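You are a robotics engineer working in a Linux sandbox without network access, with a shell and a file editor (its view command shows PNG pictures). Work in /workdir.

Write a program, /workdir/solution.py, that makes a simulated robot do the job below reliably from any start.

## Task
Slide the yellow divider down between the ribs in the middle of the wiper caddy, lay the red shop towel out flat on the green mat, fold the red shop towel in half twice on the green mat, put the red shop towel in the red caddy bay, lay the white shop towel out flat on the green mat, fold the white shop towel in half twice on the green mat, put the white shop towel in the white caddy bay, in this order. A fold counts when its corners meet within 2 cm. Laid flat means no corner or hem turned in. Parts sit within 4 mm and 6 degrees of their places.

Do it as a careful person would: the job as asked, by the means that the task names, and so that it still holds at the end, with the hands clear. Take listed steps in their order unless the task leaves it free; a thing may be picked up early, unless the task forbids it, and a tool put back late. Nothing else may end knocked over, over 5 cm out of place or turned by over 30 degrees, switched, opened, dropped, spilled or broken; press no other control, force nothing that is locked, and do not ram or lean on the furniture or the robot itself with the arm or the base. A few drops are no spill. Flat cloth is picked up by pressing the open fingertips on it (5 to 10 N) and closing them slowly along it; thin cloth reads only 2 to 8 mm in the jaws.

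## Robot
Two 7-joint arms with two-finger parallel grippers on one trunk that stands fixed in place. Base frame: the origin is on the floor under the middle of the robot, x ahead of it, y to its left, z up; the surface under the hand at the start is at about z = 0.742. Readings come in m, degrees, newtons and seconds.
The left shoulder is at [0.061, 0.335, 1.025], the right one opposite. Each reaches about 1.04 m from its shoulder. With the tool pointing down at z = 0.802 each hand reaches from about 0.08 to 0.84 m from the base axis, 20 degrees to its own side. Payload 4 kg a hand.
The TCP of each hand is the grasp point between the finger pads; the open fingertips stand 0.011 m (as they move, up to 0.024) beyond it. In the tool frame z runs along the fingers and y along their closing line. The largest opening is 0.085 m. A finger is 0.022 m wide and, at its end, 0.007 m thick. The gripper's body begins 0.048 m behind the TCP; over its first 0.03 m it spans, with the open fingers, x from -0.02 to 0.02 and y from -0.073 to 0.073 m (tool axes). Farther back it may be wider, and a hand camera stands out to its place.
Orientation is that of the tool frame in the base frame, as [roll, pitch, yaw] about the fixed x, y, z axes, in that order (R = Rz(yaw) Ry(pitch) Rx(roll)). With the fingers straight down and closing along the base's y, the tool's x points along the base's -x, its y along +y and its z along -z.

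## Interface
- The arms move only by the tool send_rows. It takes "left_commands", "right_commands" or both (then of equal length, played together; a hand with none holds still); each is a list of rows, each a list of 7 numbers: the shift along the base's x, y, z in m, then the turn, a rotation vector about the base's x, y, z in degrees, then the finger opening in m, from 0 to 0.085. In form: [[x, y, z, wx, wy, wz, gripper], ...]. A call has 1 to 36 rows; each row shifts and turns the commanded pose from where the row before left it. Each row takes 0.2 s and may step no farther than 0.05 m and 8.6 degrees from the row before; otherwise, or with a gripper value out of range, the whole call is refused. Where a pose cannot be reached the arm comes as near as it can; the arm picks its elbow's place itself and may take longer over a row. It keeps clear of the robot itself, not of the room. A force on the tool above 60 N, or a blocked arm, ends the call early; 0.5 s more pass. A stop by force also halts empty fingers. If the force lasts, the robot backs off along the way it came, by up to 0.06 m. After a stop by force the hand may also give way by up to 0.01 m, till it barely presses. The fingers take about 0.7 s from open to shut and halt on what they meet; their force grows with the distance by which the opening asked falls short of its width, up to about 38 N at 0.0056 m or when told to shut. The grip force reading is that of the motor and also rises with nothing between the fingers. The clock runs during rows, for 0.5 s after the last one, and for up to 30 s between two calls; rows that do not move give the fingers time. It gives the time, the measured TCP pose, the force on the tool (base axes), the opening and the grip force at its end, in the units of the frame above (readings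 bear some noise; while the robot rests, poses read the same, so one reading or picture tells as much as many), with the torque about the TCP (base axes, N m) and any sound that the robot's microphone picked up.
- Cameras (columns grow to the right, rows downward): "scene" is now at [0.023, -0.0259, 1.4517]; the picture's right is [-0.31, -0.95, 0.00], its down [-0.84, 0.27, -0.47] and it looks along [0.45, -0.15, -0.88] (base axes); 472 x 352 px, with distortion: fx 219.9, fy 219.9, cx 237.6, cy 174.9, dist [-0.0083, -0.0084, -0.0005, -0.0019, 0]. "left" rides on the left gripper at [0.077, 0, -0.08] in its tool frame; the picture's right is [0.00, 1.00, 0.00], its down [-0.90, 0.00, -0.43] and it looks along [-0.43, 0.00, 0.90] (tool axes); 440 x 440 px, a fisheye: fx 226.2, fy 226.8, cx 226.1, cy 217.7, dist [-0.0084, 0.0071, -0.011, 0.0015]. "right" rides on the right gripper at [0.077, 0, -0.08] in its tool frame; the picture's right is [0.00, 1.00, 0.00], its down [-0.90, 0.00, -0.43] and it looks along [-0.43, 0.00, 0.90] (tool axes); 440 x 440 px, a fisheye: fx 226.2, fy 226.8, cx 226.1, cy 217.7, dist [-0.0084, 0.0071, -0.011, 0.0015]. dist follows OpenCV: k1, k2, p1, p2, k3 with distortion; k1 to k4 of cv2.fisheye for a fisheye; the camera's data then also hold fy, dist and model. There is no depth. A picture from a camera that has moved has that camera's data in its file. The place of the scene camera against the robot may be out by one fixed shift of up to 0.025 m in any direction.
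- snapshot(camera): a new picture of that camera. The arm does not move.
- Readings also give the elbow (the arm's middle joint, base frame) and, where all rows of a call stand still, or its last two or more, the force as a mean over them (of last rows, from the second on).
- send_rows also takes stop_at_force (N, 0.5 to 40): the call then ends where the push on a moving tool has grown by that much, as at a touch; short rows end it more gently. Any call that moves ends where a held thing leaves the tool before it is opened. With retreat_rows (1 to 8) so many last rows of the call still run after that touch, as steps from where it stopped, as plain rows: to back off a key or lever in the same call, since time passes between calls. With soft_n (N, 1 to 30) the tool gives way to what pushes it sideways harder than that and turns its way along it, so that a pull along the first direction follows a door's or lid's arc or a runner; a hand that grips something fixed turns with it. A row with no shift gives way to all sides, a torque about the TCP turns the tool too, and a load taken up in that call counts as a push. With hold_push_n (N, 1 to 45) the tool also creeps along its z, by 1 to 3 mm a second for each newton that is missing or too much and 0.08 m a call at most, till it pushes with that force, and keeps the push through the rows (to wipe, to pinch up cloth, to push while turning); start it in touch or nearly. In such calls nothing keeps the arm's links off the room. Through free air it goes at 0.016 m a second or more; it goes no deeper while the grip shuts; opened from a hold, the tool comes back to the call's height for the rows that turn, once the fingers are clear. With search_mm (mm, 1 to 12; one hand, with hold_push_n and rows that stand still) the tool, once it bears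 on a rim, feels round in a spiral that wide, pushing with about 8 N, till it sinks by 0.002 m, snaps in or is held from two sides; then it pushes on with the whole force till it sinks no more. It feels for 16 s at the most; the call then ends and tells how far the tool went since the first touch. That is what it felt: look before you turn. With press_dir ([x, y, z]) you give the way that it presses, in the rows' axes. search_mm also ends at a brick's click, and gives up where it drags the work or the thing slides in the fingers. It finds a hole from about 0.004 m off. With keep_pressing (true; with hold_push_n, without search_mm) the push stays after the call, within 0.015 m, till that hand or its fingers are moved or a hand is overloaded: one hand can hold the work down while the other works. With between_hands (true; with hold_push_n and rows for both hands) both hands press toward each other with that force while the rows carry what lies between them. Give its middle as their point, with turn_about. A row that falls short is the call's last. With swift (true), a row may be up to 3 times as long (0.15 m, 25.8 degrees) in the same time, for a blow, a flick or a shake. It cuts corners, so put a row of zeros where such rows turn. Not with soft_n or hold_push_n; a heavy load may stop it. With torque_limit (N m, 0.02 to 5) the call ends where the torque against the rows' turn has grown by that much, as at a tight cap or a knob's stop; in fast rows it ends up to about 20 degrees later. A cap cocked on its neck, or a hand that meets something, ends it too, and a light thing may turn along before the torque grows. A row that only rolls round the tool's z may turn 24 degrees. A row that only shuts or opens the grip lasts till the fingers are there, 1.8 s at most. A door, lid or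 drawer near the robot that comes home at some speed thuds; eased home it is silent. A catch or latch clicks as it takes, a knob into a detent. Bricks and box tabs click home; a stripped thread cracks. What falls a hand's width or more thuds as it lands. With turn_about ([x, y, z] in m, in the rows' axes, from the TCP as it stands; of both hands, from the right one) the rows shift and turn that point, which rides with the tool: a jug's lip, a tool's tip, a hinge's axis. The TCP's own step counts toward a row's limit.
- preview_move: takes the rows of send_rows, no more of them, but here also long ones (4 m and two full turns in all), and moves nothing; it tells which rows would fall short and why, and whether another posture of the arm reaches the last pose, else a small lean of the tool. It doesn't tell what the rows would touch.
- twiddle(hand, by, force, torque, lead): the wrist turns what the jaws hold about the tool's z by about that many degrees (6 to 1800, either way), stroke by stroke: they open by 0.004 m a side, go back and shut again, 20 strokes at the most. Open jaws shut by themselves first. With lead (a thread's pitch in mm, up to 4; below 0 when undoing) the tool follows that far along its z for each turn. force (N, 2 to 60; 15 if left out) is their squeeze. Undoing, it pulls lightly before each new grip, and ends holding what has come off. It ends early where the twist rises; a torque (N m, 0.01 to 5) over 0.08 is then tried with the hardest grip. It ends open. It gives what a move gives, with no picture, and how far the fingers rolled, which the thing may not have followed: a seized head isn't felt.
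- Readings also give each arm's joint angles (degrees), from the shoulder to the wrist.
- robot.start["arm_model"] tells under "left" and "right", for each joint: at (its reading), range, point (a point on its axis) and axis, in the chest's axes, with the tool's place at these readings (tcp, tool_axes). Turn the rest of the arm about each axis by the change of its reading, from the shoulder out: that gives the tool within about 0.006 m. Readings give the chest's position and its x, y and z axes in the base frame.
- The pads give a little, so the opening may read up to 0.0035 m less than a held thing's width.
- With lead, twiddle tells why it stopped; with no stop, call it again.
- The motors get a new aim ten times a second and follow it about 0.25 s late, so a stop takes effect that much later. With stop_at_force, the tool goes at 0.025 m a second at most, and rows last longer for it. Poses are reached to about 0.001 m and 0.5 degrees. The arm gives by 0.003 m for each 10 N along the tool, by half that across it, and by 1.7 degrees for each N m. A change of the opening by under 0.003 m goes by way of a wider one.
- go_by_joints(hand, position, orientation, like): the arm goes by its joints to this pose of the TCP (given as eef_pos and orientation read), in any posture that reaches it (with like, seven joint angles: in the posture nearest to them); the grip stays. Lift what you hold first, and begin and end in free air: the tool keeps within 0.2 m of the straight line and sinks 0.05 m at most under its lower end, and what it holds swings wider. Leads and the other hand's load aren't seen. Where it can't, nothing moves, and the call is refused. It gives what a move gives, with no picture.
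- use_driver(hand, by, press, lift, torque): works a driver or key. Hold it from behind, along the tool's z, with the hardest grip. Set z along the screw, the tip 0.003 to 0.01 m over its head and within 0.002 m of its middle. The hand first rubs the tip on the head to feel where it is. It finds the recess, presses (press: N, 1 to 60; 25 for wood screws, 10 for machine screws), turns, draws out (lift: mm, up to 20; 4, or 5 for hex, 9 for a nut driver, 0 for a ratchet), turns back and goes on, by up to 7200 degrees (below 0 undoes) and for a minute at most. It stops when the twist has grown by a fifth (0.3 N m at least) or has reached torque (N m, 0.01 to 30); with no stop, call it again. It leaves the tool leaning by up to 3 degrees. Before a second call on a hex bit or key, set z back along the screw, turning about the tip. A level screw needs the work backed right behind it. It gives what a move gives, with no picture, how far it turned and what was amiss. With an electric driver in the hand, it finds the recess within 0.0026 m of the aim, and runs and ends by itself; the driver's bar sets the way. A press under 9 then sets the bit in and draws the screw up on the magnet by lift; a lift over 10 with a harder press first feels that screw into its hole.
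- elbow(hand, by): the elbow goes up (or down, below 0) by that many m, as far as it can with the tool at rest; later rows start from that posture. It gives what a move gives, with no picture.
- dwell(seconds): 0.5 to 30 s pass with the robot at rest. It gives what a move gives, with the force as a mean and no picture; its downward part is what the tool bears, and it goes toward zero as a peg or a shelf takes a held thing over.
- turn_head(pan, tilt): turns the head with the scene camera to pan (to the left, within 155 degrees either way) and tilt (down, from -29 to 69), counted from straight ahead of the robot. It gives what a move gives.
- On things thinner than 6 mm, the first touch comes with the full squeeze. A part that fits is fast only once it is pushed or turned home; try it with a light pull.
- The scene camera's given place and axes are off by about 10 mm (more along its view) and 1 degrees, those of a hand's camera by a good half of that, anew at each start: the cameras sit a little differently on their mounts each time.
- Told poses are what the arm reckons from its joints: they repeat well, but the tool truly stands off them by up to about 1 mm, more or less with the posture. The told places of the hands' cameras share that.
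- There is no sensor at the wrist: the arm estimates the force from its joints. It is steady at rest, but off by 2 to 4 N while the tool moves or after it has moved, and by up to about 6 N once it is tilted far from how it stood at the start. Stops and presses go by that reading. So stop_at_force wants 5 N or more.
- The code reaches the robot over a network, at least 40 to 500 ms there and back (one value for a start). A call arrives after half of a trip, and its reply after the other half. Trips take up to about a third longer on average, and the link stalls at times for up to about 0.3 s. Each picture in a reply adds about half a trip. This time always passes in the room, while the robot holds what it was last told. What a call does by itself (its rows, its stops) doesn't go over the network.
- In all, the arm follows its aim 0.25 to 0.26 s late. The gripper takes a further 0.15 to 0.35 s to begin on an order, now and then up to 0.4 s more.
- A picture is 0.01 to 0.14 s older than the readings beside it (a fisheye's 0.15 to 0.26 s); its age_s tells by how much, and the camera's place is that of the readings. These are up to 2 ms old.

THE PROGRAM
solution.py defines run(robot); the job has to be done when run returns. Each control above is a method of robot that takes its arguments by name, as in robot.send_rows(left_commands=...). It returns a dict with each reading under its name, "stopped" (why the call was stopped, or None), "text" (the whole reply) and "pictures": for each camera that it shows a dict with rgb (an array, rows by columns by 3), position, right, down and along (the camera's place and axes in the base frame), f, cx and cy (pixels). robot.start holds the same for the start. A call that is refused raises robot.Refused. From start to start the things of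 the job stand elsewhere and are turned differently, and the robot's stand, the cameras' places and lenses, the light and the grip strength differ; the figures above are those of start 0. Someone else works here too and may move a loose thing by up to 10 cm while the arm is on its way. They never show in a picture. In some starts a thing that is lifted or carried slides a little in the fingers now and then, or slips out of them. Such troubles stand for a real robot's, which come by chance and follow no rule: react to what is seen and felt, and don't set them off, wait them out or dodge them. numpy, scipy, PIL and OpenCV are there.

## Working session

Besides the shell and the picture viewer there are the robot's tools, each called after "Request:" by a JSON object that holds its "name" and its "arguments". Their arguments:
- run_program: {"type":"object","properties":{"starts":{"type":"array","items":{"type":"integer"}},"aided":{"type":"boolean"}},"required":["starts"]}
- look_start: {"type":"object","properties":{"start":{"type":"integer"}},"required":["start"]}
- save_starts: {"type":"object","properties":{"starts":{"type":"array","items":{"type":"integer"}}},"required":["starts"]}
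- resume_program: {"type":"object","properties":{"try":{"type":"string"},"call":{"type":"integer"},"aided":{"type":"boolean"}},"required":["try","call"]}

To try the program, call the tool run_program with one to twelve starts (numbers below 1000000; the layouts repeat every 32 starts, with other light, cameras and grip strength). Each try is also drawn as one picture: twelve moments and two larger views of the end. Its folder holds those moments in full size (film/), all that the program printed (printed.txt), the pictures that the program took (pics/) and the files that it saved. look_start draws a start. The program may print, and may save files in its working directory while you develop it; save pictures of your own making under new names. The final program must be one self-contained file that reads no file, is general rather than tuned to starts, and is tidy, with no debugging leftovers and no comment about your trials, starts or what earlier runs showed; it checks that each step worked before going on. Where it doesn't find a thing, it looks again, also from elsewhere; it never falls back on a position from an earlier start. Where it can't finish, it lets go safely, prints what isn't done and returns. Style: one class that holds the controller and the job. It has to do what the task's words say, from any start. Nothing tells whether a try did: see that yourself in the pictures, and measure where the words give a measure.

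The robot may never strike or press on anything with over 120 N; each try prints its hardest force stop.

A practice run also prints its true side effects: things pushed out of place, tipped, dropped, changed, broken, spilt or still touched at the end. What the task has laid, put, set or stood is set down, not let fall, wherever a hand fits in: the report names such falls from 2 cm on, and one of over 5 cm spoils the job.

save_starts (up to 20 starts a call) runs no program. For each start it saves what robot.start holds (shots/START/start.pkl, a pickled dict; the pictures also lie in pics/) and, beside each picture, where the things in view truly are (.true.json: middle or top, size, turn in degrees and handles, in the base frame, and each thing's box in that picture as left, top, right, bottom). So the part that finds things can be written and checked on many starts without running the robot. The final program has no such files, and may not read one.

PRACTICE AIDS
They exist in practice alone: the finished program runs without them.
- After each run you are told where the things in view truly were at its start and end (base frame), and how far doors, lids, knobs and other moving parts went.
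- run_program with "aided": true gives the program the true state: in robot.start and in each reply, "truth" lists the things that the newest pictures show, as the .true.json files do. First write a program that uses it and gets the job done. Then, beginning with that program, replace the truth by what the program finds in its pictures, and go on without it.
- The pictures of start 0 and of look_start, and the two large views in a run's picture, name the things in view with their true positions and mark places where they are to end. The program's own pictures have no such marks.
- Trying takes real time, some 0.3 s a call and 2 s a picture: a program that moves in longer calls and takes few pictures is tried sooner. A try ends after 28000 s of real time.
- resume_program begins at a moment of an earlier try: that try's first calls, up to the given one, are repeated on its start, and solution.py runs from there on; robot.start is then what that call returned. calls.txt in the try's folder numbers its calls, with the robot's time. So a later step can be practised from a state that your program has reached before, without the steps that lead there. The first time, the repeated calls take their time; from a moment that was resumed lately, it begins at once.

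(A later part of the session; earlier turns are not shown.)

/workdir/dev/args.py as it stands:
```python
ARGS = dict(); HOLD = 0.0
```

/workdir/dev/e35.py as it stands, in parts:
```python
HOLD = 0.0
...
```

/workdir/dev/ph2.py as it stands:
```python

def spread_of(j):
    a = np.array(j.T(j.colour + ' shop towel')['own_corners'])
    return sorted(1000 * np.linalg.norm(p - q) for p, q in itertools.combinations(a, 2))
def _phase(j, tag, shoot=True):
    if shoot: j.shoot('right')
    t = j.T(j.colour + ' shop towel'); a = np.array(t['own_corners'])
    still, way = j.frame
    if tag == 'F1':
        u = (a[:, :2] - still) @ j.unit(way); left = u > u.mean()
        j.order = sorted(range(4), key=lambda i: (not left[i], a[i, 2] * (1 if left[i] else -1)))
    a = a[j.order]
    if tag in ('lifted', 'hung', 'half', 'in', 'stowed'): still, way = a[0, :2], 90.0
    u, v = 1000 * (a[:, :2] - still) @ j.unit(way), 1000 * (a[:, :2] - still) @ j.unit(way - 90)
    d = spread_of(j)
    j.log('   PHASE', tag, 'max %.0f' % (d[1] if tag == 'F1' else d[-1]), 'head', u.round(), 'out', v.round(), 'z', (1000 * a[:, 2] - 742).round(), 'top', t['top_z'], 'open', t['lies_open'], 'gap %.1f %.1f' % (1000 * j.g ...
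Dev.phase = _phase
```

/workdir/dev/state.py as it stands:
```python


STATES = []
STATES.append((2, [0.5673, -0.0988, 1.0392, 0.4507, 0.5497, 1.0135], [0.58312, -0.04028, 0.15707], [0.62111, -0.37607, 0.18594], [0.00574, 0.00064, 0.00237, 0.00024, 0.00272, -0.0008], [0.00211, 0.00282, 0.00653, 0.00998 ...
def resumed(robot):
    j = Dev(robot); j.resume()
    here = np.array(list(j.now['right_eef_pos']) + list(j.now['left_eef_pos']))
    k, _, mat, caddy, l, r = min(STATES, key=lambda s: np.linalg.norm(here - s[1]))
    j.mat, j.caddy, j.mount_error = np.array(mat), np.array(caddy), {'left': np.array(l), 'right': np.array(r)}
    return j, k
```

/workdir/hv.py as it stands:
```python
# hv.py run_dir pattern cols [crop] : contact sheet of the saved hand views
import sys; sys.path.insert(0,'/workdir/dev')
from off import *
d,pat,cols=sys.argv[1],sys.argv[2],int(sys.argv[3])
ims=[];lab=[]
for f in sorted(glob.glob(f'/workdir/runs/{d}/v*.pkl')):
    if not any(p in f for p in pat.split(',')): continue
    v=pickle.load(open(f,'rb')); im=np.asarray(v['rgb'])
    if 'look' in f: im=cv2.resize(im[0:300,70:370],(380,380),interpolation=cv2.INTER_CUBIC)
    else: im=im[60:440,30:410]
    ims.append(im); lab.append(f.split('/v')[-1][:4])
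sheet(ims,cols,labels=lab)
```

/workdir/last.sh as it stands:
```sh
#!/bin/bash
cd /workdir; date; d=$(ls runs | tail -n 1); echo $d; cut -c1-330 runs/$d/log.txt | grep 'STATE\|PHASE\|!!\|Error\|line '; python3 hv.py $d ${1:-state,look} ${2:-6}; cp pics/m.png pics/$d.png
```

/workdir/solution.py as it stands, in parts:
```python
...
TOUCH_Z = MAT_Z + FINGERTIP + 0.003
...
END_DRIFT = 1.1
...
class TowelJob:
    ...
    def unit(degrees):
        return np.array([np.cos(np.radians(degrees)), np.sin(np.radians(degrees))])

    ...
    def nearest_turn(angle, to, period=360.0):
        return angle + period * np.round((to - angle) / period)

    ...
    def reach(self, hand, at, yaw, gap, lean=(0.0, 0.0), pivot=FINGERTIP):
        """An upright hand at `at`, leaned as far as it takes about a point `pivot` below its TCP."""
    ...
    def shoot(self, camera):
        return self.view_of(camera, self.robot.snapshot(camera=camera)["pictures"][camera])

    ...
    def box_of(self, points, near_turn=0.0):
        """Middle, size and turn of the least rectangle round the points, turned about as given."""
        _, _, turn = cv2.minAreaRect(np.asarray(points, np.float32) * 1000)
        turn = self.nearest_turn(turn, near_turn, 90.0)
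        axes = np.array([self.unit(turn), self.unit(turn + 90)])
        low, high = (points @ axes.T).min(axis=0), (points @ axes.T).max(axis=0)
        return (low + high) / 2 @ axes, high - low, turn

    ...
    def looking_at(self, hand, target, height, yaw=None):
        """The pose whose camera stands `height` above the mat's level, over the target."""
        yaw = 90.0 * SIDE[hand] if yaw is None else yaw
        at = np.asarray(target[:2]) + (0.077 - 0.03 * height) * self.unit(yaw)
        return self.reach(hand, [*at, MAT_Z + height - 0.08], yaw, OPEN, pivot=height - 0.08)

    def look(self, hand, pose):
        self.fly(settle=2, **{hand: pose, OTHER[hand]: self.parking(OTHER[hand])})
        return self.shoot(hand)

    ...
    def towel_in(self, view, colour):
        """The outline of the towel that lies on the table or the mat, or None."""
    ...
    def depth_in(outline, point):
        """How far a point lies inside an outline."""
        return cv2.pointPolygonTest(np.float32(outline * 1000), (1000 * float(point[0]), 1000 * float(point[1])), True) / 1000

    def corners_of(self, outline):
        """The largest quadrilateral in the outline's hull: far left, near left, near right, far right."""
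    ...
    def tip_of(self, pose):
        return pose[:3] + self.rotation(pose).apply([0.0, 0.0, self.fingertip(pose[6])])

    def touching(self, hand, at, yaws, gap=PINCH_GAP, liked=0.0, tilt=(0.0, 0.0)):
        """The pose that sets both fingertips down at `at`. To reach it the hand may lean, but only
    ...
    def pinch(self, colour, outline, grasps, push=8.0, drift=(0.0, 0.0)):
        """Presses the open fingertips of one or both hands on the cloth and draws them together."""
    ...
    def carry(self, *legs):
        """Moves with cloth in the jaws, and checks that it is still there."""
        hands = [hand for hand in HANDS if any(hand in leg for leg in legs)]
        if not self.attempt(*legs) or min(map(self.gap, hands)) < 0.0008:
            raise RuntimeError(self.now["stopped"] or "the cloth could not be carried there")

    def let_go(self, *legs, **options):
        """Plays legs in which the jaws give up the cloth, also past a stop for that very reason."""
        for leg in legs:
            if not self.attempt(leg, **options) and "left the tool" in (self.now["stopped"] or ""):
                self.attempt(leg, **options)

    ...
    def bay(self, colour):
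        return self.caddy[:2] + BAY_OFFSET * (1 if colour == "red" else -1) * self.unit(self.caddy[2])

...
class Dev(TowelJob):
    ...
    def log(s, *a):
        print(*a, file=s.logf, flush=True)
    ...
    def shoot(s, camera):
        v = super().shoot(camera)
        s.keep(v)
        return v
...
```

View /workdir/pics/m.png

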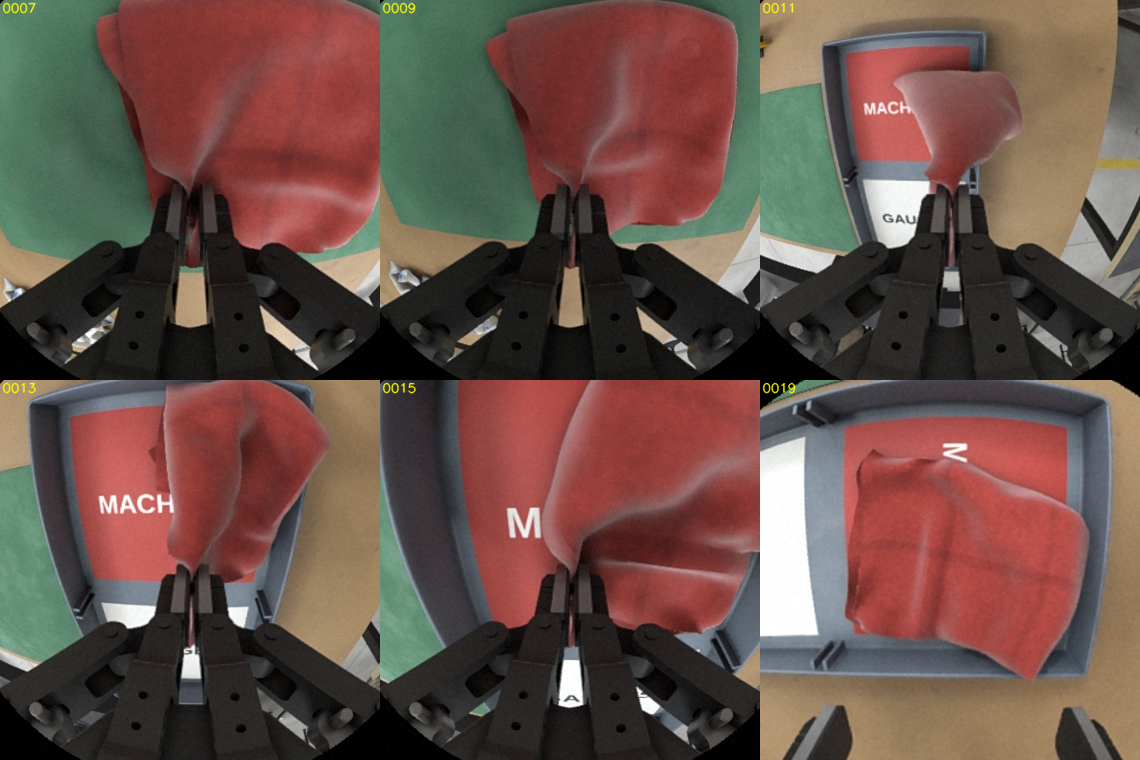

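```bash
cd /workdir && cat > dev/e39.py <<'EOF'
def stow4(j, colour, outline, aside=0.01, gap=0.04, beyond=0.007, push=10.0, tilt=0.0, lean=2.5):
    middle, size, way = j.box_of(outline, j.mat[2] - 90)
    out, left = j.unit(way), j.unit(way + 90)
    edge = middle + size[0] / 2 * out + aside * left
    edge = edge + j.depth_in(outline, edge) * out
    grasp = j.touching('right', edge - (gap / 2 - beyond) * out, [way - 90], gap, tilt=lean * out)
    j.pinch(colour, outline, {'right': grasp}, push, {'right': -END_DRIFT * (gap / 2 - 0.003) * out})
    j.phase('taken')
    start = j.tip_of(j.aim['right'])[:2]
    grip = np.array([(start - middle) @ out, (start - middle) @ left])
    j.log('   PHASE grip', grip, size, way)
    heading = j.nearest_turn(j.caddy[2], -90.0, 90)
    place = j.bay(colour) + grip @ [j.unit(heading), j.unit(heading + 90)]
    def pose(at, way, height, tilt, gap=HOLD):
        return {"right": j.reach("right", [*at, TOUCH_Z + height], way - 90, gap, tilt * j.unit(way))}
    def over_bay(ahead, *rest):
        return pose(place + ahead * j.unit(heading), heading, *rest)
    j.carry({**pose(start - 0.005 * out, way, 0.04, 0), "step": 0.012})
    j.phase('lifted')
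    j.carry({**pose(start - 0.04 * out, way, 0.11, 0), "step": 0.02},
               {**pose(start - 0.06 * out, way, 0.16, 0), "step": 0.02},
               {**over_bay(-0.19, 0.16, 0), "step": 0.02}, {"rows": 2})
    j.phase('hung')
    j.carry({**over_bay(-0.14, 0.13, 0), "step": 0.012}, {**over_bay(-0.07, 0.08, tilt), "step": 0.012})
    j.phase('half')
    j.carry({**over_bay(-0.01, 0.04, tilt), "step": 0.012}, {**over_bay(0.008, 0.01, 0), "step": 0.008}, {**over_bay(0.004, 0.006, 0), "step": 0.008})
    j.phase('in')
    j.let_go({**over_bay(0.008, 0.006, 0, 0.025), "rows": 5, "ramp": True}, {**over_bay(0.008, 0.06, 0, 0.025), "step": 0.01})
    j.look("right", j.looking_at("right", j.bay(colour), 0.22))
    j.phase('stowed', False)

def run(robot):
    j, k = resumed(robot)
    j.colour = colour = 'red'
    try:
        o = j.towel_in(j.shoot('right'), colour)
        c = j.corners_of(o); j.frame = c[0], 90.0; j.order = [0, 3, 1, 2]; j.phase('F2', False)
        stow4(j, colour, o, **ARGS)
    except Exception:
        j.log(traceback.format_exc())
EOF
./mk.sh dev/state.py dev/phase.py dev/ph2.py dev/e35.py dev/e37.py dev/e39.py dev/args.py && python3 dev/mock.py runs/061_start2/v0010*.pkl; sed -n '/    def stow/,/^import time/p' runs/047_start2/solution.py
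```

```text
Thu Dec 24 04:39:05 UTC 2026
8
mock time 29
    def stow(self, colour, outline):
        """Takes the folded towel by its last fold and draws it over the caddy's rim into its bay."""
        middle, size, turn = self.box_of(outline, self.strip_place(colour)[1] - 180)
        outward = self.unit(turn)
        edge = middle + size[0] / 2 * outward
        at = edge + (self.depth_in(outline, edge) + 0.008 - PINCH_GAP / 2) * outward
        grasp = self.touching("right", at, [turn - 90], tilt=3.0 * outward)
        self.pinch(colour, outline, {"right": grasp}, 12.0, -(PINCH_GAP / 2 - 0.003) * outward)
        self.phase('taken')
        heading = self.nearest_turn(self.caddy[2], -90.0, 90)

        def pose(at, way, height, tilt, gap=0.0):
            return {"right": self.reach("right", [*at, TOUCH_Z + height], way - 90, gap, tilt * self.unit(way))}

        def over_bay(ahead, *rest):
            return pose(self.bay(colour) + ahead * self.unit(heading), heading, *rest)

        start = self.tip_of(self.aim["right"])[:2] + 0.02 * outward
        legs = [{**pose(start, turn, 0.012, 30), "step": 0.01}]
        for point in np.linspace(start, self.bay(colour) - 0.175 * self.unit(heading), 9)[1:]:
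            turn = self.nearest_turn(self.bearing(point - middle), turn)
            middle = point - 0.08 * self.unit(turn)
            legs.append({**pose(point, turn, 0.012, 30), "step": 0.015})
        self.carry(*legs)
        self.phase('lined')
        self.carry({**over_bay(-0.15, 0.055, 30), "step": 0.015},
                   {**over_bay(-0.08, 0.055, 30), "step": 0.015}, {**over_bay(0.0, 0.045, 30), "step": 0.015},
                   {**over_bay(0.048, 0.02, 15), "step": 0.01}, {**over_bay(0.053, 0.008, 15), "step": 0.01})
        self.phase('in')
        self.let_go({**over_bay(0.053, 0.01, 15, 0.022), "rows": 3, "ramp": True},
                    {**over_bay(0.07, 0.06, 15, 0.022), "step": 0.01})
        self.look("right", self.looking_at("right", self.bay(colour), 0.22))
        self.phase('stowed', False)


import time, traceback, pickle
```

Request:
{"name": "resume_program", "arguments": {"try": "061_start2", "call": 147, "aided": true}}

```text
start 2: the program ran to its end; ended at 375 s after 19 calls; force stops 0; side effects: none; picture: runs/063_start2/film.png
truly, at the start (base frame, m): yellow divider middle [0.848, -0.038, 0.774], turned -89.0 degrees; red shop towel middle [0.525, 0.362, 0.754], its own corners [[0.45, 0.425, 0.747], [0.475, 0.34, 0.766], [0.622, 0.301, 0.741], [0.58, 0.447, 0.741]], 27% lying open; green mat top [0.583, -0.04, 0.742], turned -90.0 degrees; red caddy bay top [0.72, -0.375, 0.744], turned -90.0 degrees; white shop towel middle [0.758, 0.326, 0.751], its own corners [[0.697, 0.214, 0.742], [0.844, 0.247, 0.741], [0.828, 0.402, 0.74], [0.708, 0.394, 0.759]], 33% lying open; white caddy bay top [0.52, -0.375, 0.744], turned -90.0 degrees; wiper caddy middle [0.62, -0.375, 0.762], turned -90.0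 degrees
truly, at the end (base frame, m): yellow divider middle [0.848, -0.038, 0.774], turned -89.0 degrees; red shop towel middle [0.715, -0.379, 0.749], its own corners [[0.779, -0.307, 0.745], [0.774, -0.313, 0.754], [0.774, -0.299, 0.749], [0.761, -0.307, 0.745]], 26% lying open; green mat top [0.583, -0.04, 0.742], turned -90.0 degrees; red caddy bay top [0.72, -0.375, 0.744], turned -90.0 degrees; white shop towel middle [0.758, 0.326, 0.751], its own corners [[0.701, 0.207, 0.741], [0.844, 0.247, 0.741], [0.828, 0.402, 0.74], [0.707, 0.394, 0.76]], 34% lying open; white caddy bay top [0.52, -0.375, 0.744], turned -90.0 degrees; wiper caddy middle [0.62, -0.375, 0.762], turned -90.0 degrees; divider rest middle [0.848, -0.038, 0.751], turned -89.0 degrees
```

```bash
cd /workdir && ./last.sh phase,look 3
```

```text
063_start2
   PHASE F2 max 14 head [-10.  -8.  -0.  -1.] out [-8. -3. -0. -3.] z [1. 1. 6. 1.] top 0.765 open 0.27 gap 85.1 85.1
   PHASE taken max 13 head [-5. -2.  4.  4.] out [-12.  -7.  -4.  -5.] z [1. 1. 7. 2.] top 0.767 open 0.23 gap 85.1 2.9
   PHASE grip [0.0474 0.01  ] [0.1592 0.1628] -89.82419480383396
   PHASE lifted max 8 head [ 0. -1.  4.  5.] out [0. 2. 4. 4.] z [1. 1. 7. 2.] top 0.801 open 0.22 gap 85.1 2.9
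   PHASE hung max 28 head [ 0. -1. 10.  1.] out [  0. -16.   5.   0.] z [28. 34. 49. 31.] top 0.921 open 0.08 gap 85.1 2.9
   PHASE half max 25 head [0. 2. 2. 7.] out [  0. -17.  -6.  -6.] z [22. 23. 45. 22.] top 0.841 open 0.21 gap 85.1 2.9
   PHASE in max 18 head [ 0. -0. -6.  8.] out [  0. -18.  -6.  -6.] z [ 3.  3. 13.  6.] top 0.774 open 0.24 gap 85.1 2.9
   PHASE stowed max 18 head [ 0. -0. -6.  8.] out [  0. -18.  -5.  -5.] z [ 3.  3. 12.  7.] top 0.769 open 0.26 gap 85.1 85.1
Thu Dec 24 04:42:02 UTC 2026
```

View /workdir/pics/m.png

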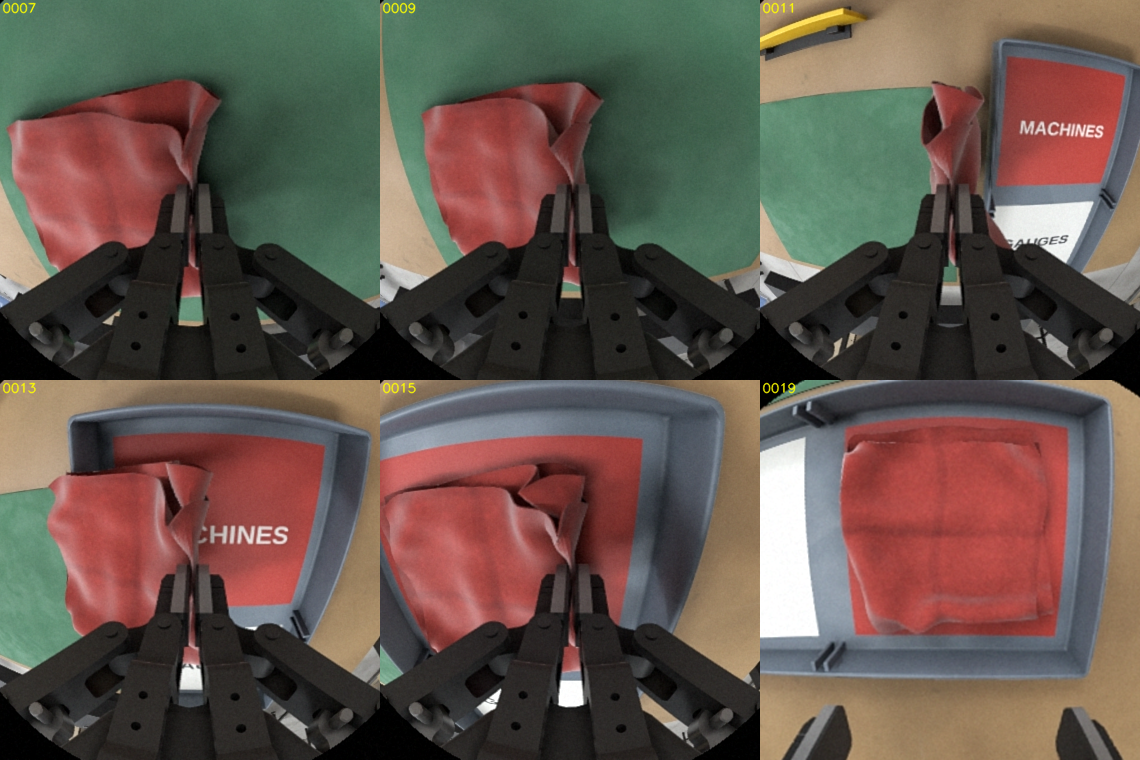

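```bash
cd /workdir && cat > dev/e40.py <<'EOF'
def stow5(j, colour, outline, depth=0.02, gap=0.074, push=10.0, tilt=35.0, follow=0.0):
    middle, size, way = j.box_of(outline, j.mat[2])
    axes = np.array([j.unit(way), j.unit(way + 90)])
    near = outline[(outline - middle) @ axes.sum(axis=0) > 0.1]
    tip = (near @ axes.T).max(axis=0) @ axes
    way += 45
    outward = j.unit(way)
    grasp = j.touching('right', tip - depth * outward, [way - 180], gap)
    j.pinch(colour, outline, {'right': grasp}, push, {'right': -follow * outward})
    j.phase('taken')
    start = j.tip_of(j.aim['right'])[:2]
    heading = j.nearest_turn(j.caddy[2] + 45, 45.0 if colour == "red" else 135.0, 90)
    def pose(at, way, height, tilt, gap=HOLD):
        return {"right": j.reach("right", [*at, TOUCH_Z + height], way - 180, gap, -tilt * j.unit(way))}
    def over_bay(ahead, *rest):
        return pose(j.bay(colour) + ahead * j.unit(heading), heading, *rest)
    j.carry({**pose(start - 0.005 * outward, way, 0.04, 0.3 * tilt), "step": 0.012})
    j.phase('lifted')
    j.carry({**pose(start - 0.04 * outward, way, 0.14, tilt), "step": 0.02},
               {**pose(start - 0.07 * outward, way, 0.25, tilt), "step": 0.02},
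               {**over_bay(-0.075, 0.26, tilt), "step": 0.025}, {"rows": 3})
    j.phase('hung')
    j.carry({**over_bay(-0.07, 0.18, tilt), "step": 0.015}, {**over_bay(-0.01, 0.12, 0.8 * tilt), "step": 0.012})
    j.phase('half')
    j.carry({**over_bay(0.06, 0.04, 0.3 * tilt), "step": 0.012}, {**over_bay(0.08, 0.005, 0), "step": 0.008})
    j.phase('in')
    j.let_go({**over_bay(0.08, 0.005, 0, 0.03), "rows": 5, "ramp": True}, {**over_bay(0.08, 0.06, 0, 0.03), "step": 0.01})
    j.look("right", j.looking_at("right", j.bay(colour), 0.22))
    j.phase('stowed', False)

def run(robot):
    j, k = resumed(robot)
    j.colour = colour = 'red'
    try:
        o = j.towel_in(j.shoot('right'), colour)
        c = j.corners_of(o); j.frame = c[0], 90.0; j.order = [0, 3, 1, 2]; j.phase('F2', False)
        stow5(j, colour, o, **ARGS)
    except Exception:
        j.log(traceback.format_exc())
EOF
./mk.sh dev/state.py dev/phase.py dev/ph2.py dev/e35.py dev/e37.py dev/e40.py dev/args.py && python3 dev/mock.py runs/061_start2/v0001*.pkl
```

```text
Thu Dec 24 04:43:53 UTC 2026
7
mock time 31
```

Request:
{"name": "resume_program", "arguments": {"try": "058_start2", "call": 137, "aided": true}}

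```text
start 2: the program ran to its end; ended at 360 s after 19 calls; force stops 0; side effects: none; picture: runs/064_start2/film.png
truly, at the start (base frame, m): yellow divider middle [0.848, -0.038, 0.774], turned -89.0 degrees; red shop towel middle [0.525, 0.362, 0.754], its own corners [[0.45, 0.425, 0.747], [0.475, 0.34, 0.766], [0.622, 0.301, 0.741], [0.58, 0.447, 0.741]], 27% lying open; green mat top [0.583, -0.04, 0.742], turned -90.0 degrees; red caddy bay top [0.72, -0.375, 0.744], turned -90.0 degrees; white shop towel middle [0.758, 0.326, 0.751], its own corners [[0.697, 0.214, 0.742], [0.844, 0.247, 0.741], [0.828, 0.402, 0.74], [0.708, 0.394, 0.759]], 33% lying open; white caddy bay top [0.52, -0.375, 0.744], turned -90.0 degrees; wiper caddy middle [0.62, -0.375, 0.762], turned -90.0 degrees
truly, at the end (base frame, m): yellow divider middle [0.848, -0.038, 0.774], turned -89.0 degrees; red shop towel middle [0.691, -0.4, 0.762], its own corners [[0.75, -0.368, 0.745], [0.772, -0.32, 0.764], [0.78, -0.32, 0.759], [0.702, -0.359, 0.745]], 24% lying open; green mat top [0.583, -0.04, 0.742], turned -90.0 degrees; red caddy bay top [0.72, -0.375, 0.744], turned -90.0 degrees; white shop towel middle [0.758, 0.326, 0.751], its own corners [[0.701, 0.207, 0.741], [0.844, 0.247, 0.741], [0.828, 0.402, 0.74], [0.707, 0.394, 0.76]], 34% lying open; white caddy bay top [0.52, -0.375, 0.744], turned -90.0 degrees; wiper caddy middle [0.62, -0.375, 0.762], turned -90.0 degrees; divider rest middle [0.848, -0.038, 0.751], turned -89.0 degrees
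```

```bash
cd /workdir && ./last.sh phase,look,still 4
```

```text
064_start2
   PHASE F2 max 17 head [-14. -13.  -9.  -2.] out [-10.  -7.  -6.  -1.] z [ 1.  2. 17.  8.] top 0.765 open 0.27 gap 85.1 85.1
   PHASE taken max 20 head [-12. -12. -15. -13.] out [-13. -13. -15. -13.] z [ 0.  1. 20. 19.] top 0.769 open 0.25 gap 85.1 2.0
   PHASE lifted max 56 head [  0.  -9. -14. -11.] out [  0.  -7. -11. -10.] z [ 1. 35. 54. 53.] top 0.799 open 0.25 gap 85.1 2.0
   PHASE hung max 280 head [  0. -11. -20. -18.] out [  0. -69. -78. -77.] z [  8. 262. 276. 277.] top 1.019 open 0.12 gap 85.1 2.0
   PHASE half max 142 head [ 0. 14. -6. -4.] out [  0. -39. -42. -40.] z [  3.   3. 138. 138.] top 0.88 open 0.19 gap 85.1 2.0
   PHASE in max 85 head [ 0.  9. 46. 48.] out [  0. -47.  23.  25.] z [ 3.  3. 28. 27.] top 0.808 open 0.23 gap 85.1 2.0
   PHASE stowed max 88 head [ 0.  9. 48. 48.] out [  0. -48.  22.  30.] z [ 3.  3. 22. 17.] top 0.805 open 0.24 gap 85.1 85.1
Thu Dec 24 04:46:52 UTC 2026
```

View /workdir/pics/m.png

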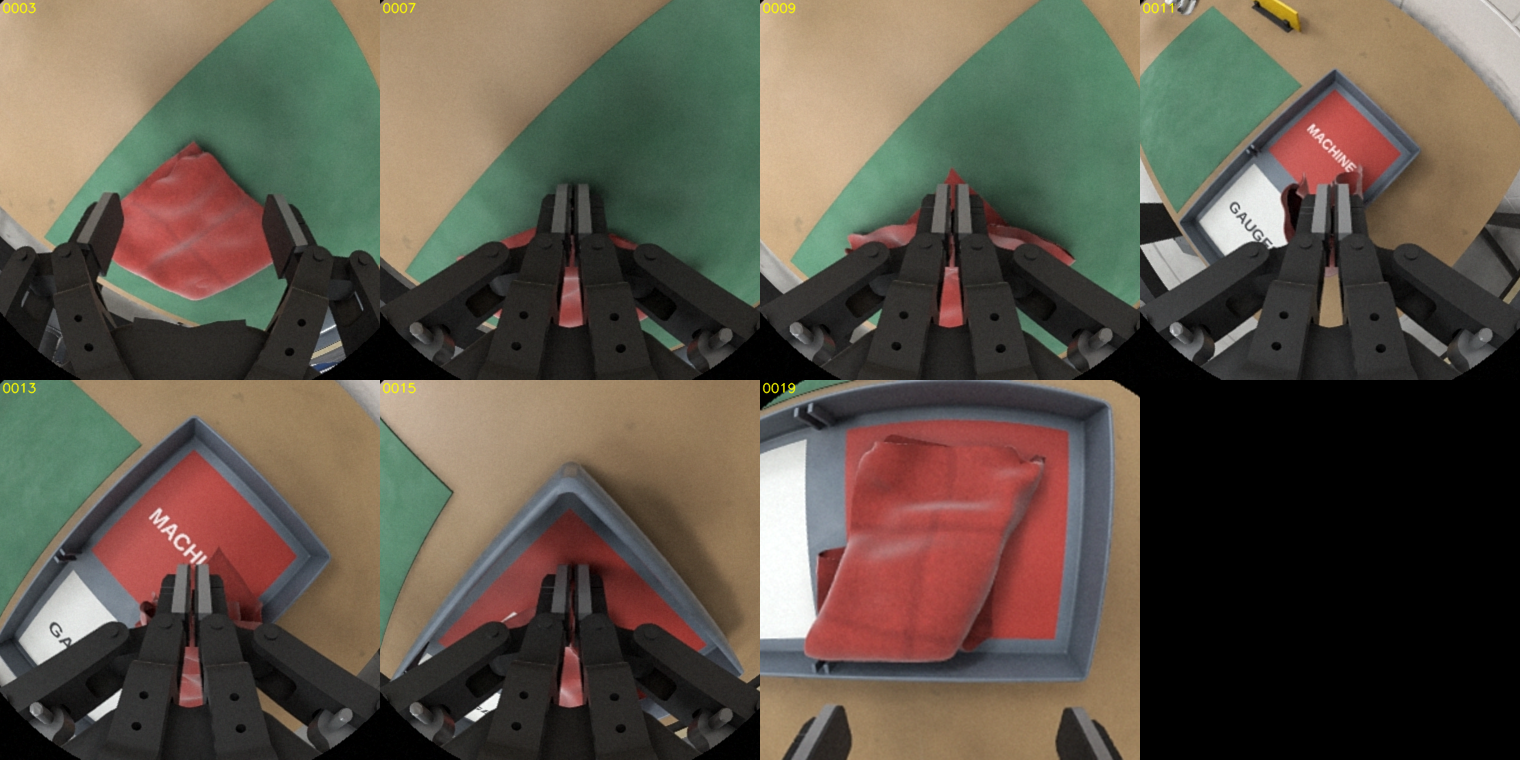

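```bash
cd /workdir && cat > dev/e41.py <<'EOF'
def stow6(j, colour, outline, depth=0.028, gap=0.07, push=9.0, tilt=0.0, follow=0.0):
    middle, size, way = j.box_of(outline, j.mat[2] - 180)
    axes = np.array([j.unit(way), j.unit(way + 90)])
    near = outline[(outline - middle) @ axes.sum(axis=0) > 0.1]
    tip = (near @ axes.T).max(axis=0) @ axes
    way += 45
    outward = j.unit(way)
    grasp = j.touching('right', tip - depth * outward, [way], gap)
    j.pinch(colour, outline, {'right': grasp}, push, {'right': -follow * outward})
    j.phase('taken')
    start = j.tip_of(j.aim['right'])[:2]
    heading = j.nearest_turn(j.caddy[2] + 45, -45.0 if colour == "red" else -135.0, 90)
    def pose(at, way, height, tilt, gap=HOLD):
        return {"right": j.reach("right", [*at, TOUCH_Z + height], way, gap, -tilt * j.unit(way))}
    def over_bay(ahead, *rest):
        return pose(j.bay(colour) + ahead * j.unit(heading), heading, *rest)
    j.carry({**pose(start - 0.005 * outward, way, 0.04, 0.3 * tilt), "step": 0.012})
    j.phase('lifted')
    j.carry({**pose(start - 0.04 * outward, way, 0.14, tilt), "step": 0.02},
               {**pose(start - 0.07 * outward, way, 0.25, tilt), "step": 0.02},
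               {**over_bay(-0.075, 0.26, tilt), "step": 0.025}, {"rows": 3})
    j.phase('hung')
    j.carry({**over_bay(-0.07, 0.185, tilt), "step": 0.015}, {**over_bay(-0.01, 0.135, 0.8 * tilt), "step": 0.012})
    j.phase('half')
    j.carry({**over_bay(0.06, 0.05, 0.3 * tilt), "step": 0.012}, {**over_bay(0.08, 0.005, 0), "step": 0.008})
    j.phase('in')
    j.let_go({**over_bay(0.08, 0.005, 0, 0.03), "rows": 5, "ramp": True}, {**over_bay(0.08, 0.06, 0, 0.03), "step": 0.01})
    j.look("right", j.looking_at("right", j.bay(colour), 0.22))
    j.phase('stowed', False)

def run(robot):
    j, k = resumed(robot)
    j.colour = colour = 'red'
    try:
        o = j.towel_in(j.shoot('right'), colour)
        c = j.corners_of(o); j.frame = c[0], 90.0; j.order = [0, 3, 1, 2]; j.phase('F2', False)
        stow6(j, colour, o, **ARGS)
    except Exception:
        j.log(traceback.format_exc())
EOF
./mk.sh dev/state.py dev/phase.py dev/ph2.py dev/e35.py dev/e37.py dev/e41.py dev/args.py && python3 dev/mock.py runs/061_start2/v0001*.pkl; for d in runs/047*; do echo $d; grep -h 'VAR\|PHASE F1\|PHASE pinched\|PHASE top' $d/log.txt | cut -c1-130; done
```

```text
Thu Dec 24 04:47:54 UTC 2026
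7
mock time 30
runs/047_start0
   PHASE F1 max 6 head [   5.   -1. -297. -293.] out [ 1.  0. -1.  2.] z [1. 2. 4. 1.] top 0.757 open 0.51 gap 85.1
   VAR {'END_BEYOND': -0.007, 'END_LEAN': 5.0, 'END_TILT': 35.0, 'END_APEX': 0.11}
   PHASE pinched max 286 head [   5.   -1. -280. -271.] out [  2.   0. -21.  -5.] z [ 1.  2. 17.  1.] top 0.762 open 0.46 gap 2.1
   PHASE top max 281 head [   5.   -1. -192. -276.] out [  2.   0. -30.  -2.] z [  1.   2. 133.   2.] top 0.875 open 0.39 gap 2.1
runs/047_start1
   PHASE F1 max 8 head [  -8.   -0. -294. -298.] out [-2.  1.  1. -4.] z [3. 5. 6. 1.] top 0.758 open 0.51 gap 85.1
   VAR {'END_BEYOND': 0.006, 'END_LEAN': 5.0, 'END_TILT': 35.0, 'END_APEX': 0.11}
   PHASE pinched max 277 head [  -8.   -0. -277. -275.] out [ -1.   1.  -7. -10.] z [ 3.  5. 20.  5.] top 0.762 open 0.47 gap 3.6
   PHASE top max 215 head [  -8.   -0. -177. -173.] out [-1.  1. -2. -2.] z [  3.   5. 128. 109.] top 0.875 open 0.31 gap 3.6
   PHASE F1 max 10 head [   4.   -5. -297. -299.] out [4. 3. 3. 2.] z [1. 6. 1. 1.] top 0.76 open 0.51 gap 85.1
   VAR {'END_BEYOND': 0.006, 'END_LEAN': 5.0, 'END_TILT': 35.0, 'END_APEX': 0.08}
   PHASE pinched max 300 head [   5.   -5. -291. -294.] out [  4.   3.  -9. -11.] z [1. 6. 1. 1.] top 0.767 open 0.47 gap 6.9
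   PHASE top max 298 head [   5.   -5. -293. -201.] out [  4.   3.  -5. -27.] z [ 1.  6.  1. 80.] top 0.836 open 0.43 gap 2.0
runs/047_start14
   PHASE F1 max 29 head [  12.    5. -290. -290.] out [-19.   3. -26.   3.] z [1. 3. 1. 1.] top 0.767 open 0.53 gap 85.3
   PHASE F1 max 16 head [   8.    3. -292. -294.] out [ -1.   2. -15.   1.] z [1. 2. 1. 1.] top 0.761 open 0.51 gap 84.8
   VAR {'END_BEYOND': 0.006, 'END_LEAN': 2.0, 'END_TILT': 20.0, 'END_APEX': 0.08}
   PHASE pinched max 302 head [   6.    0. -276. -295.] out [ -2.   1. -33. -22.] z [1. 2. 9. 1.] top 0.763 open 0.47 gap 2.0
   PHASE top max 224 head [   6.    0. -190. -202.] out [ -2.   1. -87. -14.] z [ 1.  2. 24. 82.] top 0.844 open 0.35 gap 2.0
runs/047_start15
   PHASE F1 max 6 head [  -3.    0. -299. -294.] out [-3.  2. -1. -3.] z [1. 2. 3. 1.] top 0.758 open 0.51 gap 85.3
   VAR {'END_BEYOND': -0.007, 'END_LEAN': 2.0, 'END_TILT': 20.0, 'END_APEX': 0.11}
   PHASE pinched max 279 head [  -3.   -1. -249. -272.] out [ -3.   2. -30. -47.] z [ 1.  2. 46. 43.] top 0.788 open 0.44 gap 2.4
   PHASE top max 223 head [  -3.   -1. -183. -206.] out [ -3.   2.  -4. -30.] z [  1.   2. 108.  84.] top 0.875 open 0.32 gap 2.4
   PHASE F1 max 12 head [   6.   -1. -300. -297.] out [ 2. -8. -1. -4.] z [1. 3. 2. 1.] top 0.765 open 0.5 gap 85.3
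   VAR {'END_BEYOND': 0.006, 'END_LEAN': 5.0, 'END_TILT': 35.0, 'END_APEX': 0.08}
   PHASE pinched max 295 head [   6.   -1. -284. -288.] out [  2.  -8. -17. -17.] z [ 1.  3. 30.  9.] top 0.772 open 0.46 gap 3.6
   PHASE top max 205 head [   6.   -1. -173. -179.] out [ 2. -8.  0. -6.] z [ 1.  3. 95. 87.] top 0.844 open 0.33 gap 3.6
runs/047_start18
   PHASE F1 max 34 head [   2.    4. -295. -294.] out [ -2.  -0. -32.   2.] z [1. 6. 1. 1.] top 0.769 open 0.5 gap 85.1
runs/047_start2
   PHASE F1 max 9 head [   6.    1. -288. -297.] out [-1.  1.  2.  0.] z [1. 5. 1. 1.] top 0.757 open 0.52 gap 85.1
   VAR {'END_BEYOND': 0.006, 'END_LEAN': 2.0, 'END_TILT': 20.0, 'END_APEX': 0.11}
   PHASE pinched max 303 head [   3.   -2. -286. -299.] out [ -2.   0.  -8. -16.] z [1. 5. 1. 4.] top 0.762 open 0.47 gap 2.3
   PHASE top max 228 head [   3.   -5. -181. -196.] out [ -2.  -1. -83.  -8.] z [  1.   5.  48. 111.] top 0.865 open 0.33 gap 2.3
   PHASE F1 max 29 head [   5.   -4. -299. -275.] out [  2. -12.  -3.  -1.] z [ 1.  2. 17.  0.] top 0.76 open 0.5 gap 85.1
   PHASE F1 max 14 head [   3.  -11. -302. -297.] out [ 3.  8. -1. -2.] z [1. 3. 3. 1.] top 0.757 open 0.51 gap 84.8
   VAR {'END_BEYOND': 0.006, 'END_LEAN': 2.0, 'END_TILT': 20.0, 'END_APEX': 0.08}
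   PHASE pinched max 302 head [  -0.  -15. -302. -298.] out [  2.   6. -16. -30.] z [1. 4. 6. 1.] top 0.763 open 0.48 gap 2.0
   PHASE top max 214 head [  -0.  -15. -185. -199.] out [  2.   6.  -4. -44.] z [ 1.  4. 87. 67.] top 0.838 open 0.33 gap 2.0
runs/047_start21
   PHASE F1 max 7 head [  -6.   -0. -301. -308.] out [-3. -0. -2.  0.] z [1. 4. 3. 2.] top 0.758 open 0.52 gap 85.2
   VAR {'END_BEYOND': 0.006, 'END_LEAN': 2.0, 'END_TILT': 20.0, 'END_APEX': 0.11}
   PHASE pinched max 292 head [  -9.   -3. -289. -294.] out [ -3.  -0. -16. -24.] z [1. 4. 8. 1.] top 0.767 open 0.47 gap 3.2
   PHASE top max 207 head [  -9.   -3. -184. -185.] out [-3. -0. -7. -5.] z [  1.   4. 105. 102.] top 0.883 open 0.31 gap 3.2
   PHASE F1 max 10 head [   8.    1. -291. -297.] out [-3.  2. -9. -0.] z [1. 3. 1. 1.] top 0.76 open 0.52 gap 84.8
   VAR {'END_BEYOND': 0.006, 'END_LEAN': 5.0, 'END_TILT': 20.0, 'END_APEX': 0.11}
   PHASE pinched max 297 head [   8.    2. -271. -289.] out [ -3.   1. -12. -11.] z [1. 3. 1. 1.] top 0.768 open 0.49 gap 2.0
   PHASE top max 282 head [   8.    2. -274. -196.] out [ -3.   1.  -7. -22.] z [  1.   3.  15. 118.] top 0.876 open 0.4 gap 2.0
runs/047_start23
   PHASE F1 max 9 head [  -4.    2. -291. -296.] out [-2.  0.  1. -5.] z [1. 2. 6. 2.] top 0.758 open 0.51 gap 85.3
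   VAR {'END_BEYOND': 0.006, 'END_LEAN': 2.0, 'END_TILT': 35.0, 'END_APEX': 0.08}
   PHASE pinched max 284 head [  -4.    2. -281. -281.] out [ -2.   0.  -9. -10.] z [ 1.  2. 14.  8.] top 0.766 open 0.47 gap 3.6
   PHASE top max 202 head [  -4.    2. -178. -178.] out [-2.  0. -2. -1.] z [ 1.  2. 92. 82.] top 0.85 open 0.34 gap 3.6
   PHASE F1 max 5 head [   7.    5. -294. -293.] out [ 2. -2.  2.  2.] z [1. 3. 2. 1.] top 0.757 open 0.51 gap 85.3
   VAR {'END_BEYOND': 0.006, 'END_LEAN': 2.0, 'END_TILT': 35.0, 'END_APEX': 0.11}
   PHASE pinched max 296 head [   4.    2. -288. -291.] out [  1.  -1. -20. -15.] z [ 1.  3. 22.  1.] top 0.766 open 0.47 gap 3.2
   PHASE top max 222 head [   4.    2. -180. -191.] out [ 1. -1. -4. -8.] z [  1.   3. 126. 102.] top 0.879 open 0.31 gap 3.2
runs/047_start3
   PHASE F1 max 15 head [   4.    0. -287. -301.] out [1. 2. 0. 3.] z [1. 1. 5. 1.] top 0.757 open 0.51 gap 85.3
   VAR {'END_BEYOND': 0.006, 'END_LEAN': 5.0, 'END_TILT': 20.0, 'END_APEX': 0.08}
   PHASE pinched max 295 head [   4.    0. -262. -289.] out [  1.   2. -13. -20.] z [ 1.  1.  5. 10.] top 0.762 open 0.48 gap 1.6
   PHASE top max 299 head [   4.    0. -185. -295.] out [  1.   2. -28.  -8.] z [ 1.  1. 67.  8.] top 0.832 open 0.43 gap 1.6
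   PHASE F1 max 15 head [   6.    1. -296. -288.] out [-13.   1.  -1.  -6.] z [2. 6. 4. 1.] top 0.758 open 0.51 gap 85.3
   VAR {'END_BEYOND': -0.007, 'END_LEAN': 5.0, 'END_TILT': 20.0, 'END_APEX': 0.11}
   PHASE pinched max 287 head [   6.    1. -281. -259.] out [-14.   1. -26. -10.] z [ 2.  6. 12.  1.] top 0.766 open 0.46 gap 2.0
   PHASE top max 277 head [   6.    0. -186. -271.] out [-14.   1.  -6. -12.] z [ 2.  6. 98.  4.] top 0.866 open 0.4 gap 2.0
runs/047_start6
   PHASE F1 max 14 head [  15.    2. -291. -287.] out [-3.  2.  0.  3.] z [1. 4. 5. 1.] top 0.758 open 0.52 gap 85.0
   VAR {'END_BEYOND': 0.006, 'END_LEAN': 2.0, 'END_TILT': 20.0, 'END_APEX': 0.11}
   PHASE pinched max 296 head [  13.   -1. -283. -276.] out [ -3.   2. -12.  -6.] z [ 1.  4. 16. 19.] top 0.77 open 0.48 gap 2.0
   PHASE top max 237 head [  13.   -1. -199. -190.] out [ -3.   2. -19. -93.] z [  1.   4. 107.  41.] top 0.869 open 0.34 gap 2.0
runs/047_start8
   PHASE F1 max 9 head [   6.   -0. -296. -295.] out [-5.  1. -1.  1.] z [1. 4. 2. 1.] top 0.758 open 0.52 gap 85.1
   VAR {'END_BEYOND': -0.007, 'END_LEAN': 5.0, 'END_TILT': 20.0, 'END_APEX': 0.11}
   PHASE pinched max 290 head [   6.   -0. -283. -270.] out [ -5.   2. -27.  -4.] z [ 1.  4. 16.  1.] top 0.762 open 0.47 gap 1.9
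   PHASE top max 279 head [   6.   -0. -204. -273.] out [ -5.   2. -40.  -6.] z [  1.   4. 115.   1.] top 0.864 open 0.4 gap 1.9
   PHASE F1 max 7 head [   2.    2. -295. -297.] out [ 3. -4.  2.  2.] z [1. 2. 2. 1.] top 0.757 open 0.52 gap 85.1
   VAR {'END_BEYOND': -0.007, 'END_LEAN': 2.0, 'END_TILT': 35.0, 'END_APEX': 0.08}
   PHASE pinched max 281 head [   1.   -1. -279. -270.] out [ 2. -4. -8. -5.] z [1. 2. 1. 1.] top 0.762 open 0.46 gap 1.9
   PHASE top max 277 head [   1.   -1. -183. -275.] out [ 2. -4. -1. -9.] z [ 1.  2. 75.  1.] top 0.835 open 0.41 gap 1.9
runs/047_start9
   PHASE F1 max 6 head [   2.    4. -297. -298.] out [2. 1. 1. 5.] z [1. 1. 6. 2.] top 0.758 open 0.52 gap 85.2
   VAR {'END_BEYOND': 0.006, 'END_LEAN': 5.0, 'END_TILT': 20.0, 'END_APEX': 0.11}
   PHASE pinched max 285 head [   2.    4. -276. -280.] out [  2.   1. -15. -10.] z [ 1.  1. 28. 14.] top 0.77 open 0.48 gap 1.9
   PHASE top max 295 head [   2.    4. -197. -291.] out [  2.   1. -31.  -2.] z [  1.   1. 112.  11.] top 0.868 open 0.42 gap 1.9
```

Request:
{"name": "resume_program", "arguments": {"try": "058_start2", "call": 137, "aided": true}}

```text
start 2: the program ran to its end; ended at 361 s after 19 calls; force stops 0; side effects: none; picture: runs/065_start2/film.png
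truly, at the start (base frame, m): yellow divider middle [0.848, -0.038, 0.774], turned -89.0 degrees; red shop towel middle [0.525, 0.362, 0.754], its own corners [[0.45, 0.425, 0.747], [0.475, 0.34, 0.766], [0.622, 0.301, 0.741], [0.58, 0.447, 0.741]], 27% lying open; green mat top [0.583, -0.04, 0.742], turned -90.0 degrees; red caddy bay top [0.72, -0.375, 0.744], turned -90.0 degrees; white shop towel middle [0.758, 0.326, 0.751], its own corners [[0.697, 0.214, 0.742], [0.844, 0.247, 0.741], [0.828, 0.402, 0.74], [0.708, 0.394, 0.759]], 33% lying open; white caddy bay top [0.52, -0.375, 0.744], turned -90.0 degrees; wiper caddy middle [0.62, -0.375, 0.762], turned -90.0 degrees
truly, at the end (base frame, m): yellow divider middle [0.848, -0.038, 0.774], turned -89.0 degrees; red shop towel middle [0.728, -0.39, 0.758], its own corners [[0.667, -0.338, 0.745], [0.652, -0.329, 0.757], [0.648, -0.323, 0.748], [0.666, -0.345, 0.745]], 22% lying open; green mat top [0.583, -0.04, 0.742], turned -90.0 degrees; red caddy bay top [0.72, -0.375, 0.744], turned -90.0 degrees; white shop towel middle [0.758, 0.326, 0.751], its own corners [[0.701, 0.207, 0.741], [0.844, 0.247, 0.741], [0.828, 0.402, 0.74], [0.707, 0.394, 0.76]], 34% lying open; white caddy bay top [0.52, -0.375, 0.744], turned -90.0 degrees; wiper caddy middle [0.62, -0.375, 0.762], turned -90.0 degrees; divider rest middle [0.848, -0.038, 0.751], turned -89.0 degrees
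```

```bash
cd /workdir && ./last.sh phase,look,still 4
```

```text
065_start2
   PHASE F2 max 17 head [-14. -13.  -9.  -2.] out [-10.  -7.  -6.  -1.] z [ 1.  2. 17.  8.] top 0.765 open 0.27 gap 85.1 85.1
   PHASE taken max 18 head [-18. -19. -22. -10.] out [-11. -10. -15.  -4.] z [ 1.  1. 15.  8.] top 0.781 open 0.23 gap 85.1 2.9
   PHASE lifted max 19 head [ 0. -2. -4.  8.] out [ 0. -1. -6.  5.] z [ 1.  2. 15.  5.] top 0.817 open 0.19 gap 85.1 2.9
   PHASE hung max 51 head [ 0. 14. 25. 21.] out [  0.  -9. -27. -19.] z [124. 137. 159. 136.] top 1.036 open 0.11 gap 85.1 2.9
   PHASE half max 49 head [ 0. 10. 19. 16.] out [  0.  -9. -28. -19.] z [ 4. 18. 40. 18.] top 0.916 open 0.11 gap 85.1 2.9
   PHASE in max 27 head [ 0. -7.  7. 13.] out [  0.  -2. -15. -20.] z [ 3.  3. 15.  5.] top 0.794 open 0.2 gap 85.1 2.9
   PHASE stowed max 29 head [ 0. -7.  9. 15.] out [  0.  -1. -15. -19.] z [ 3.  3. 15.  6.] top 0.787 open 0.22 gap 85.1 84.8
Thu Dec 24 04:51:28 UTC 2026
```

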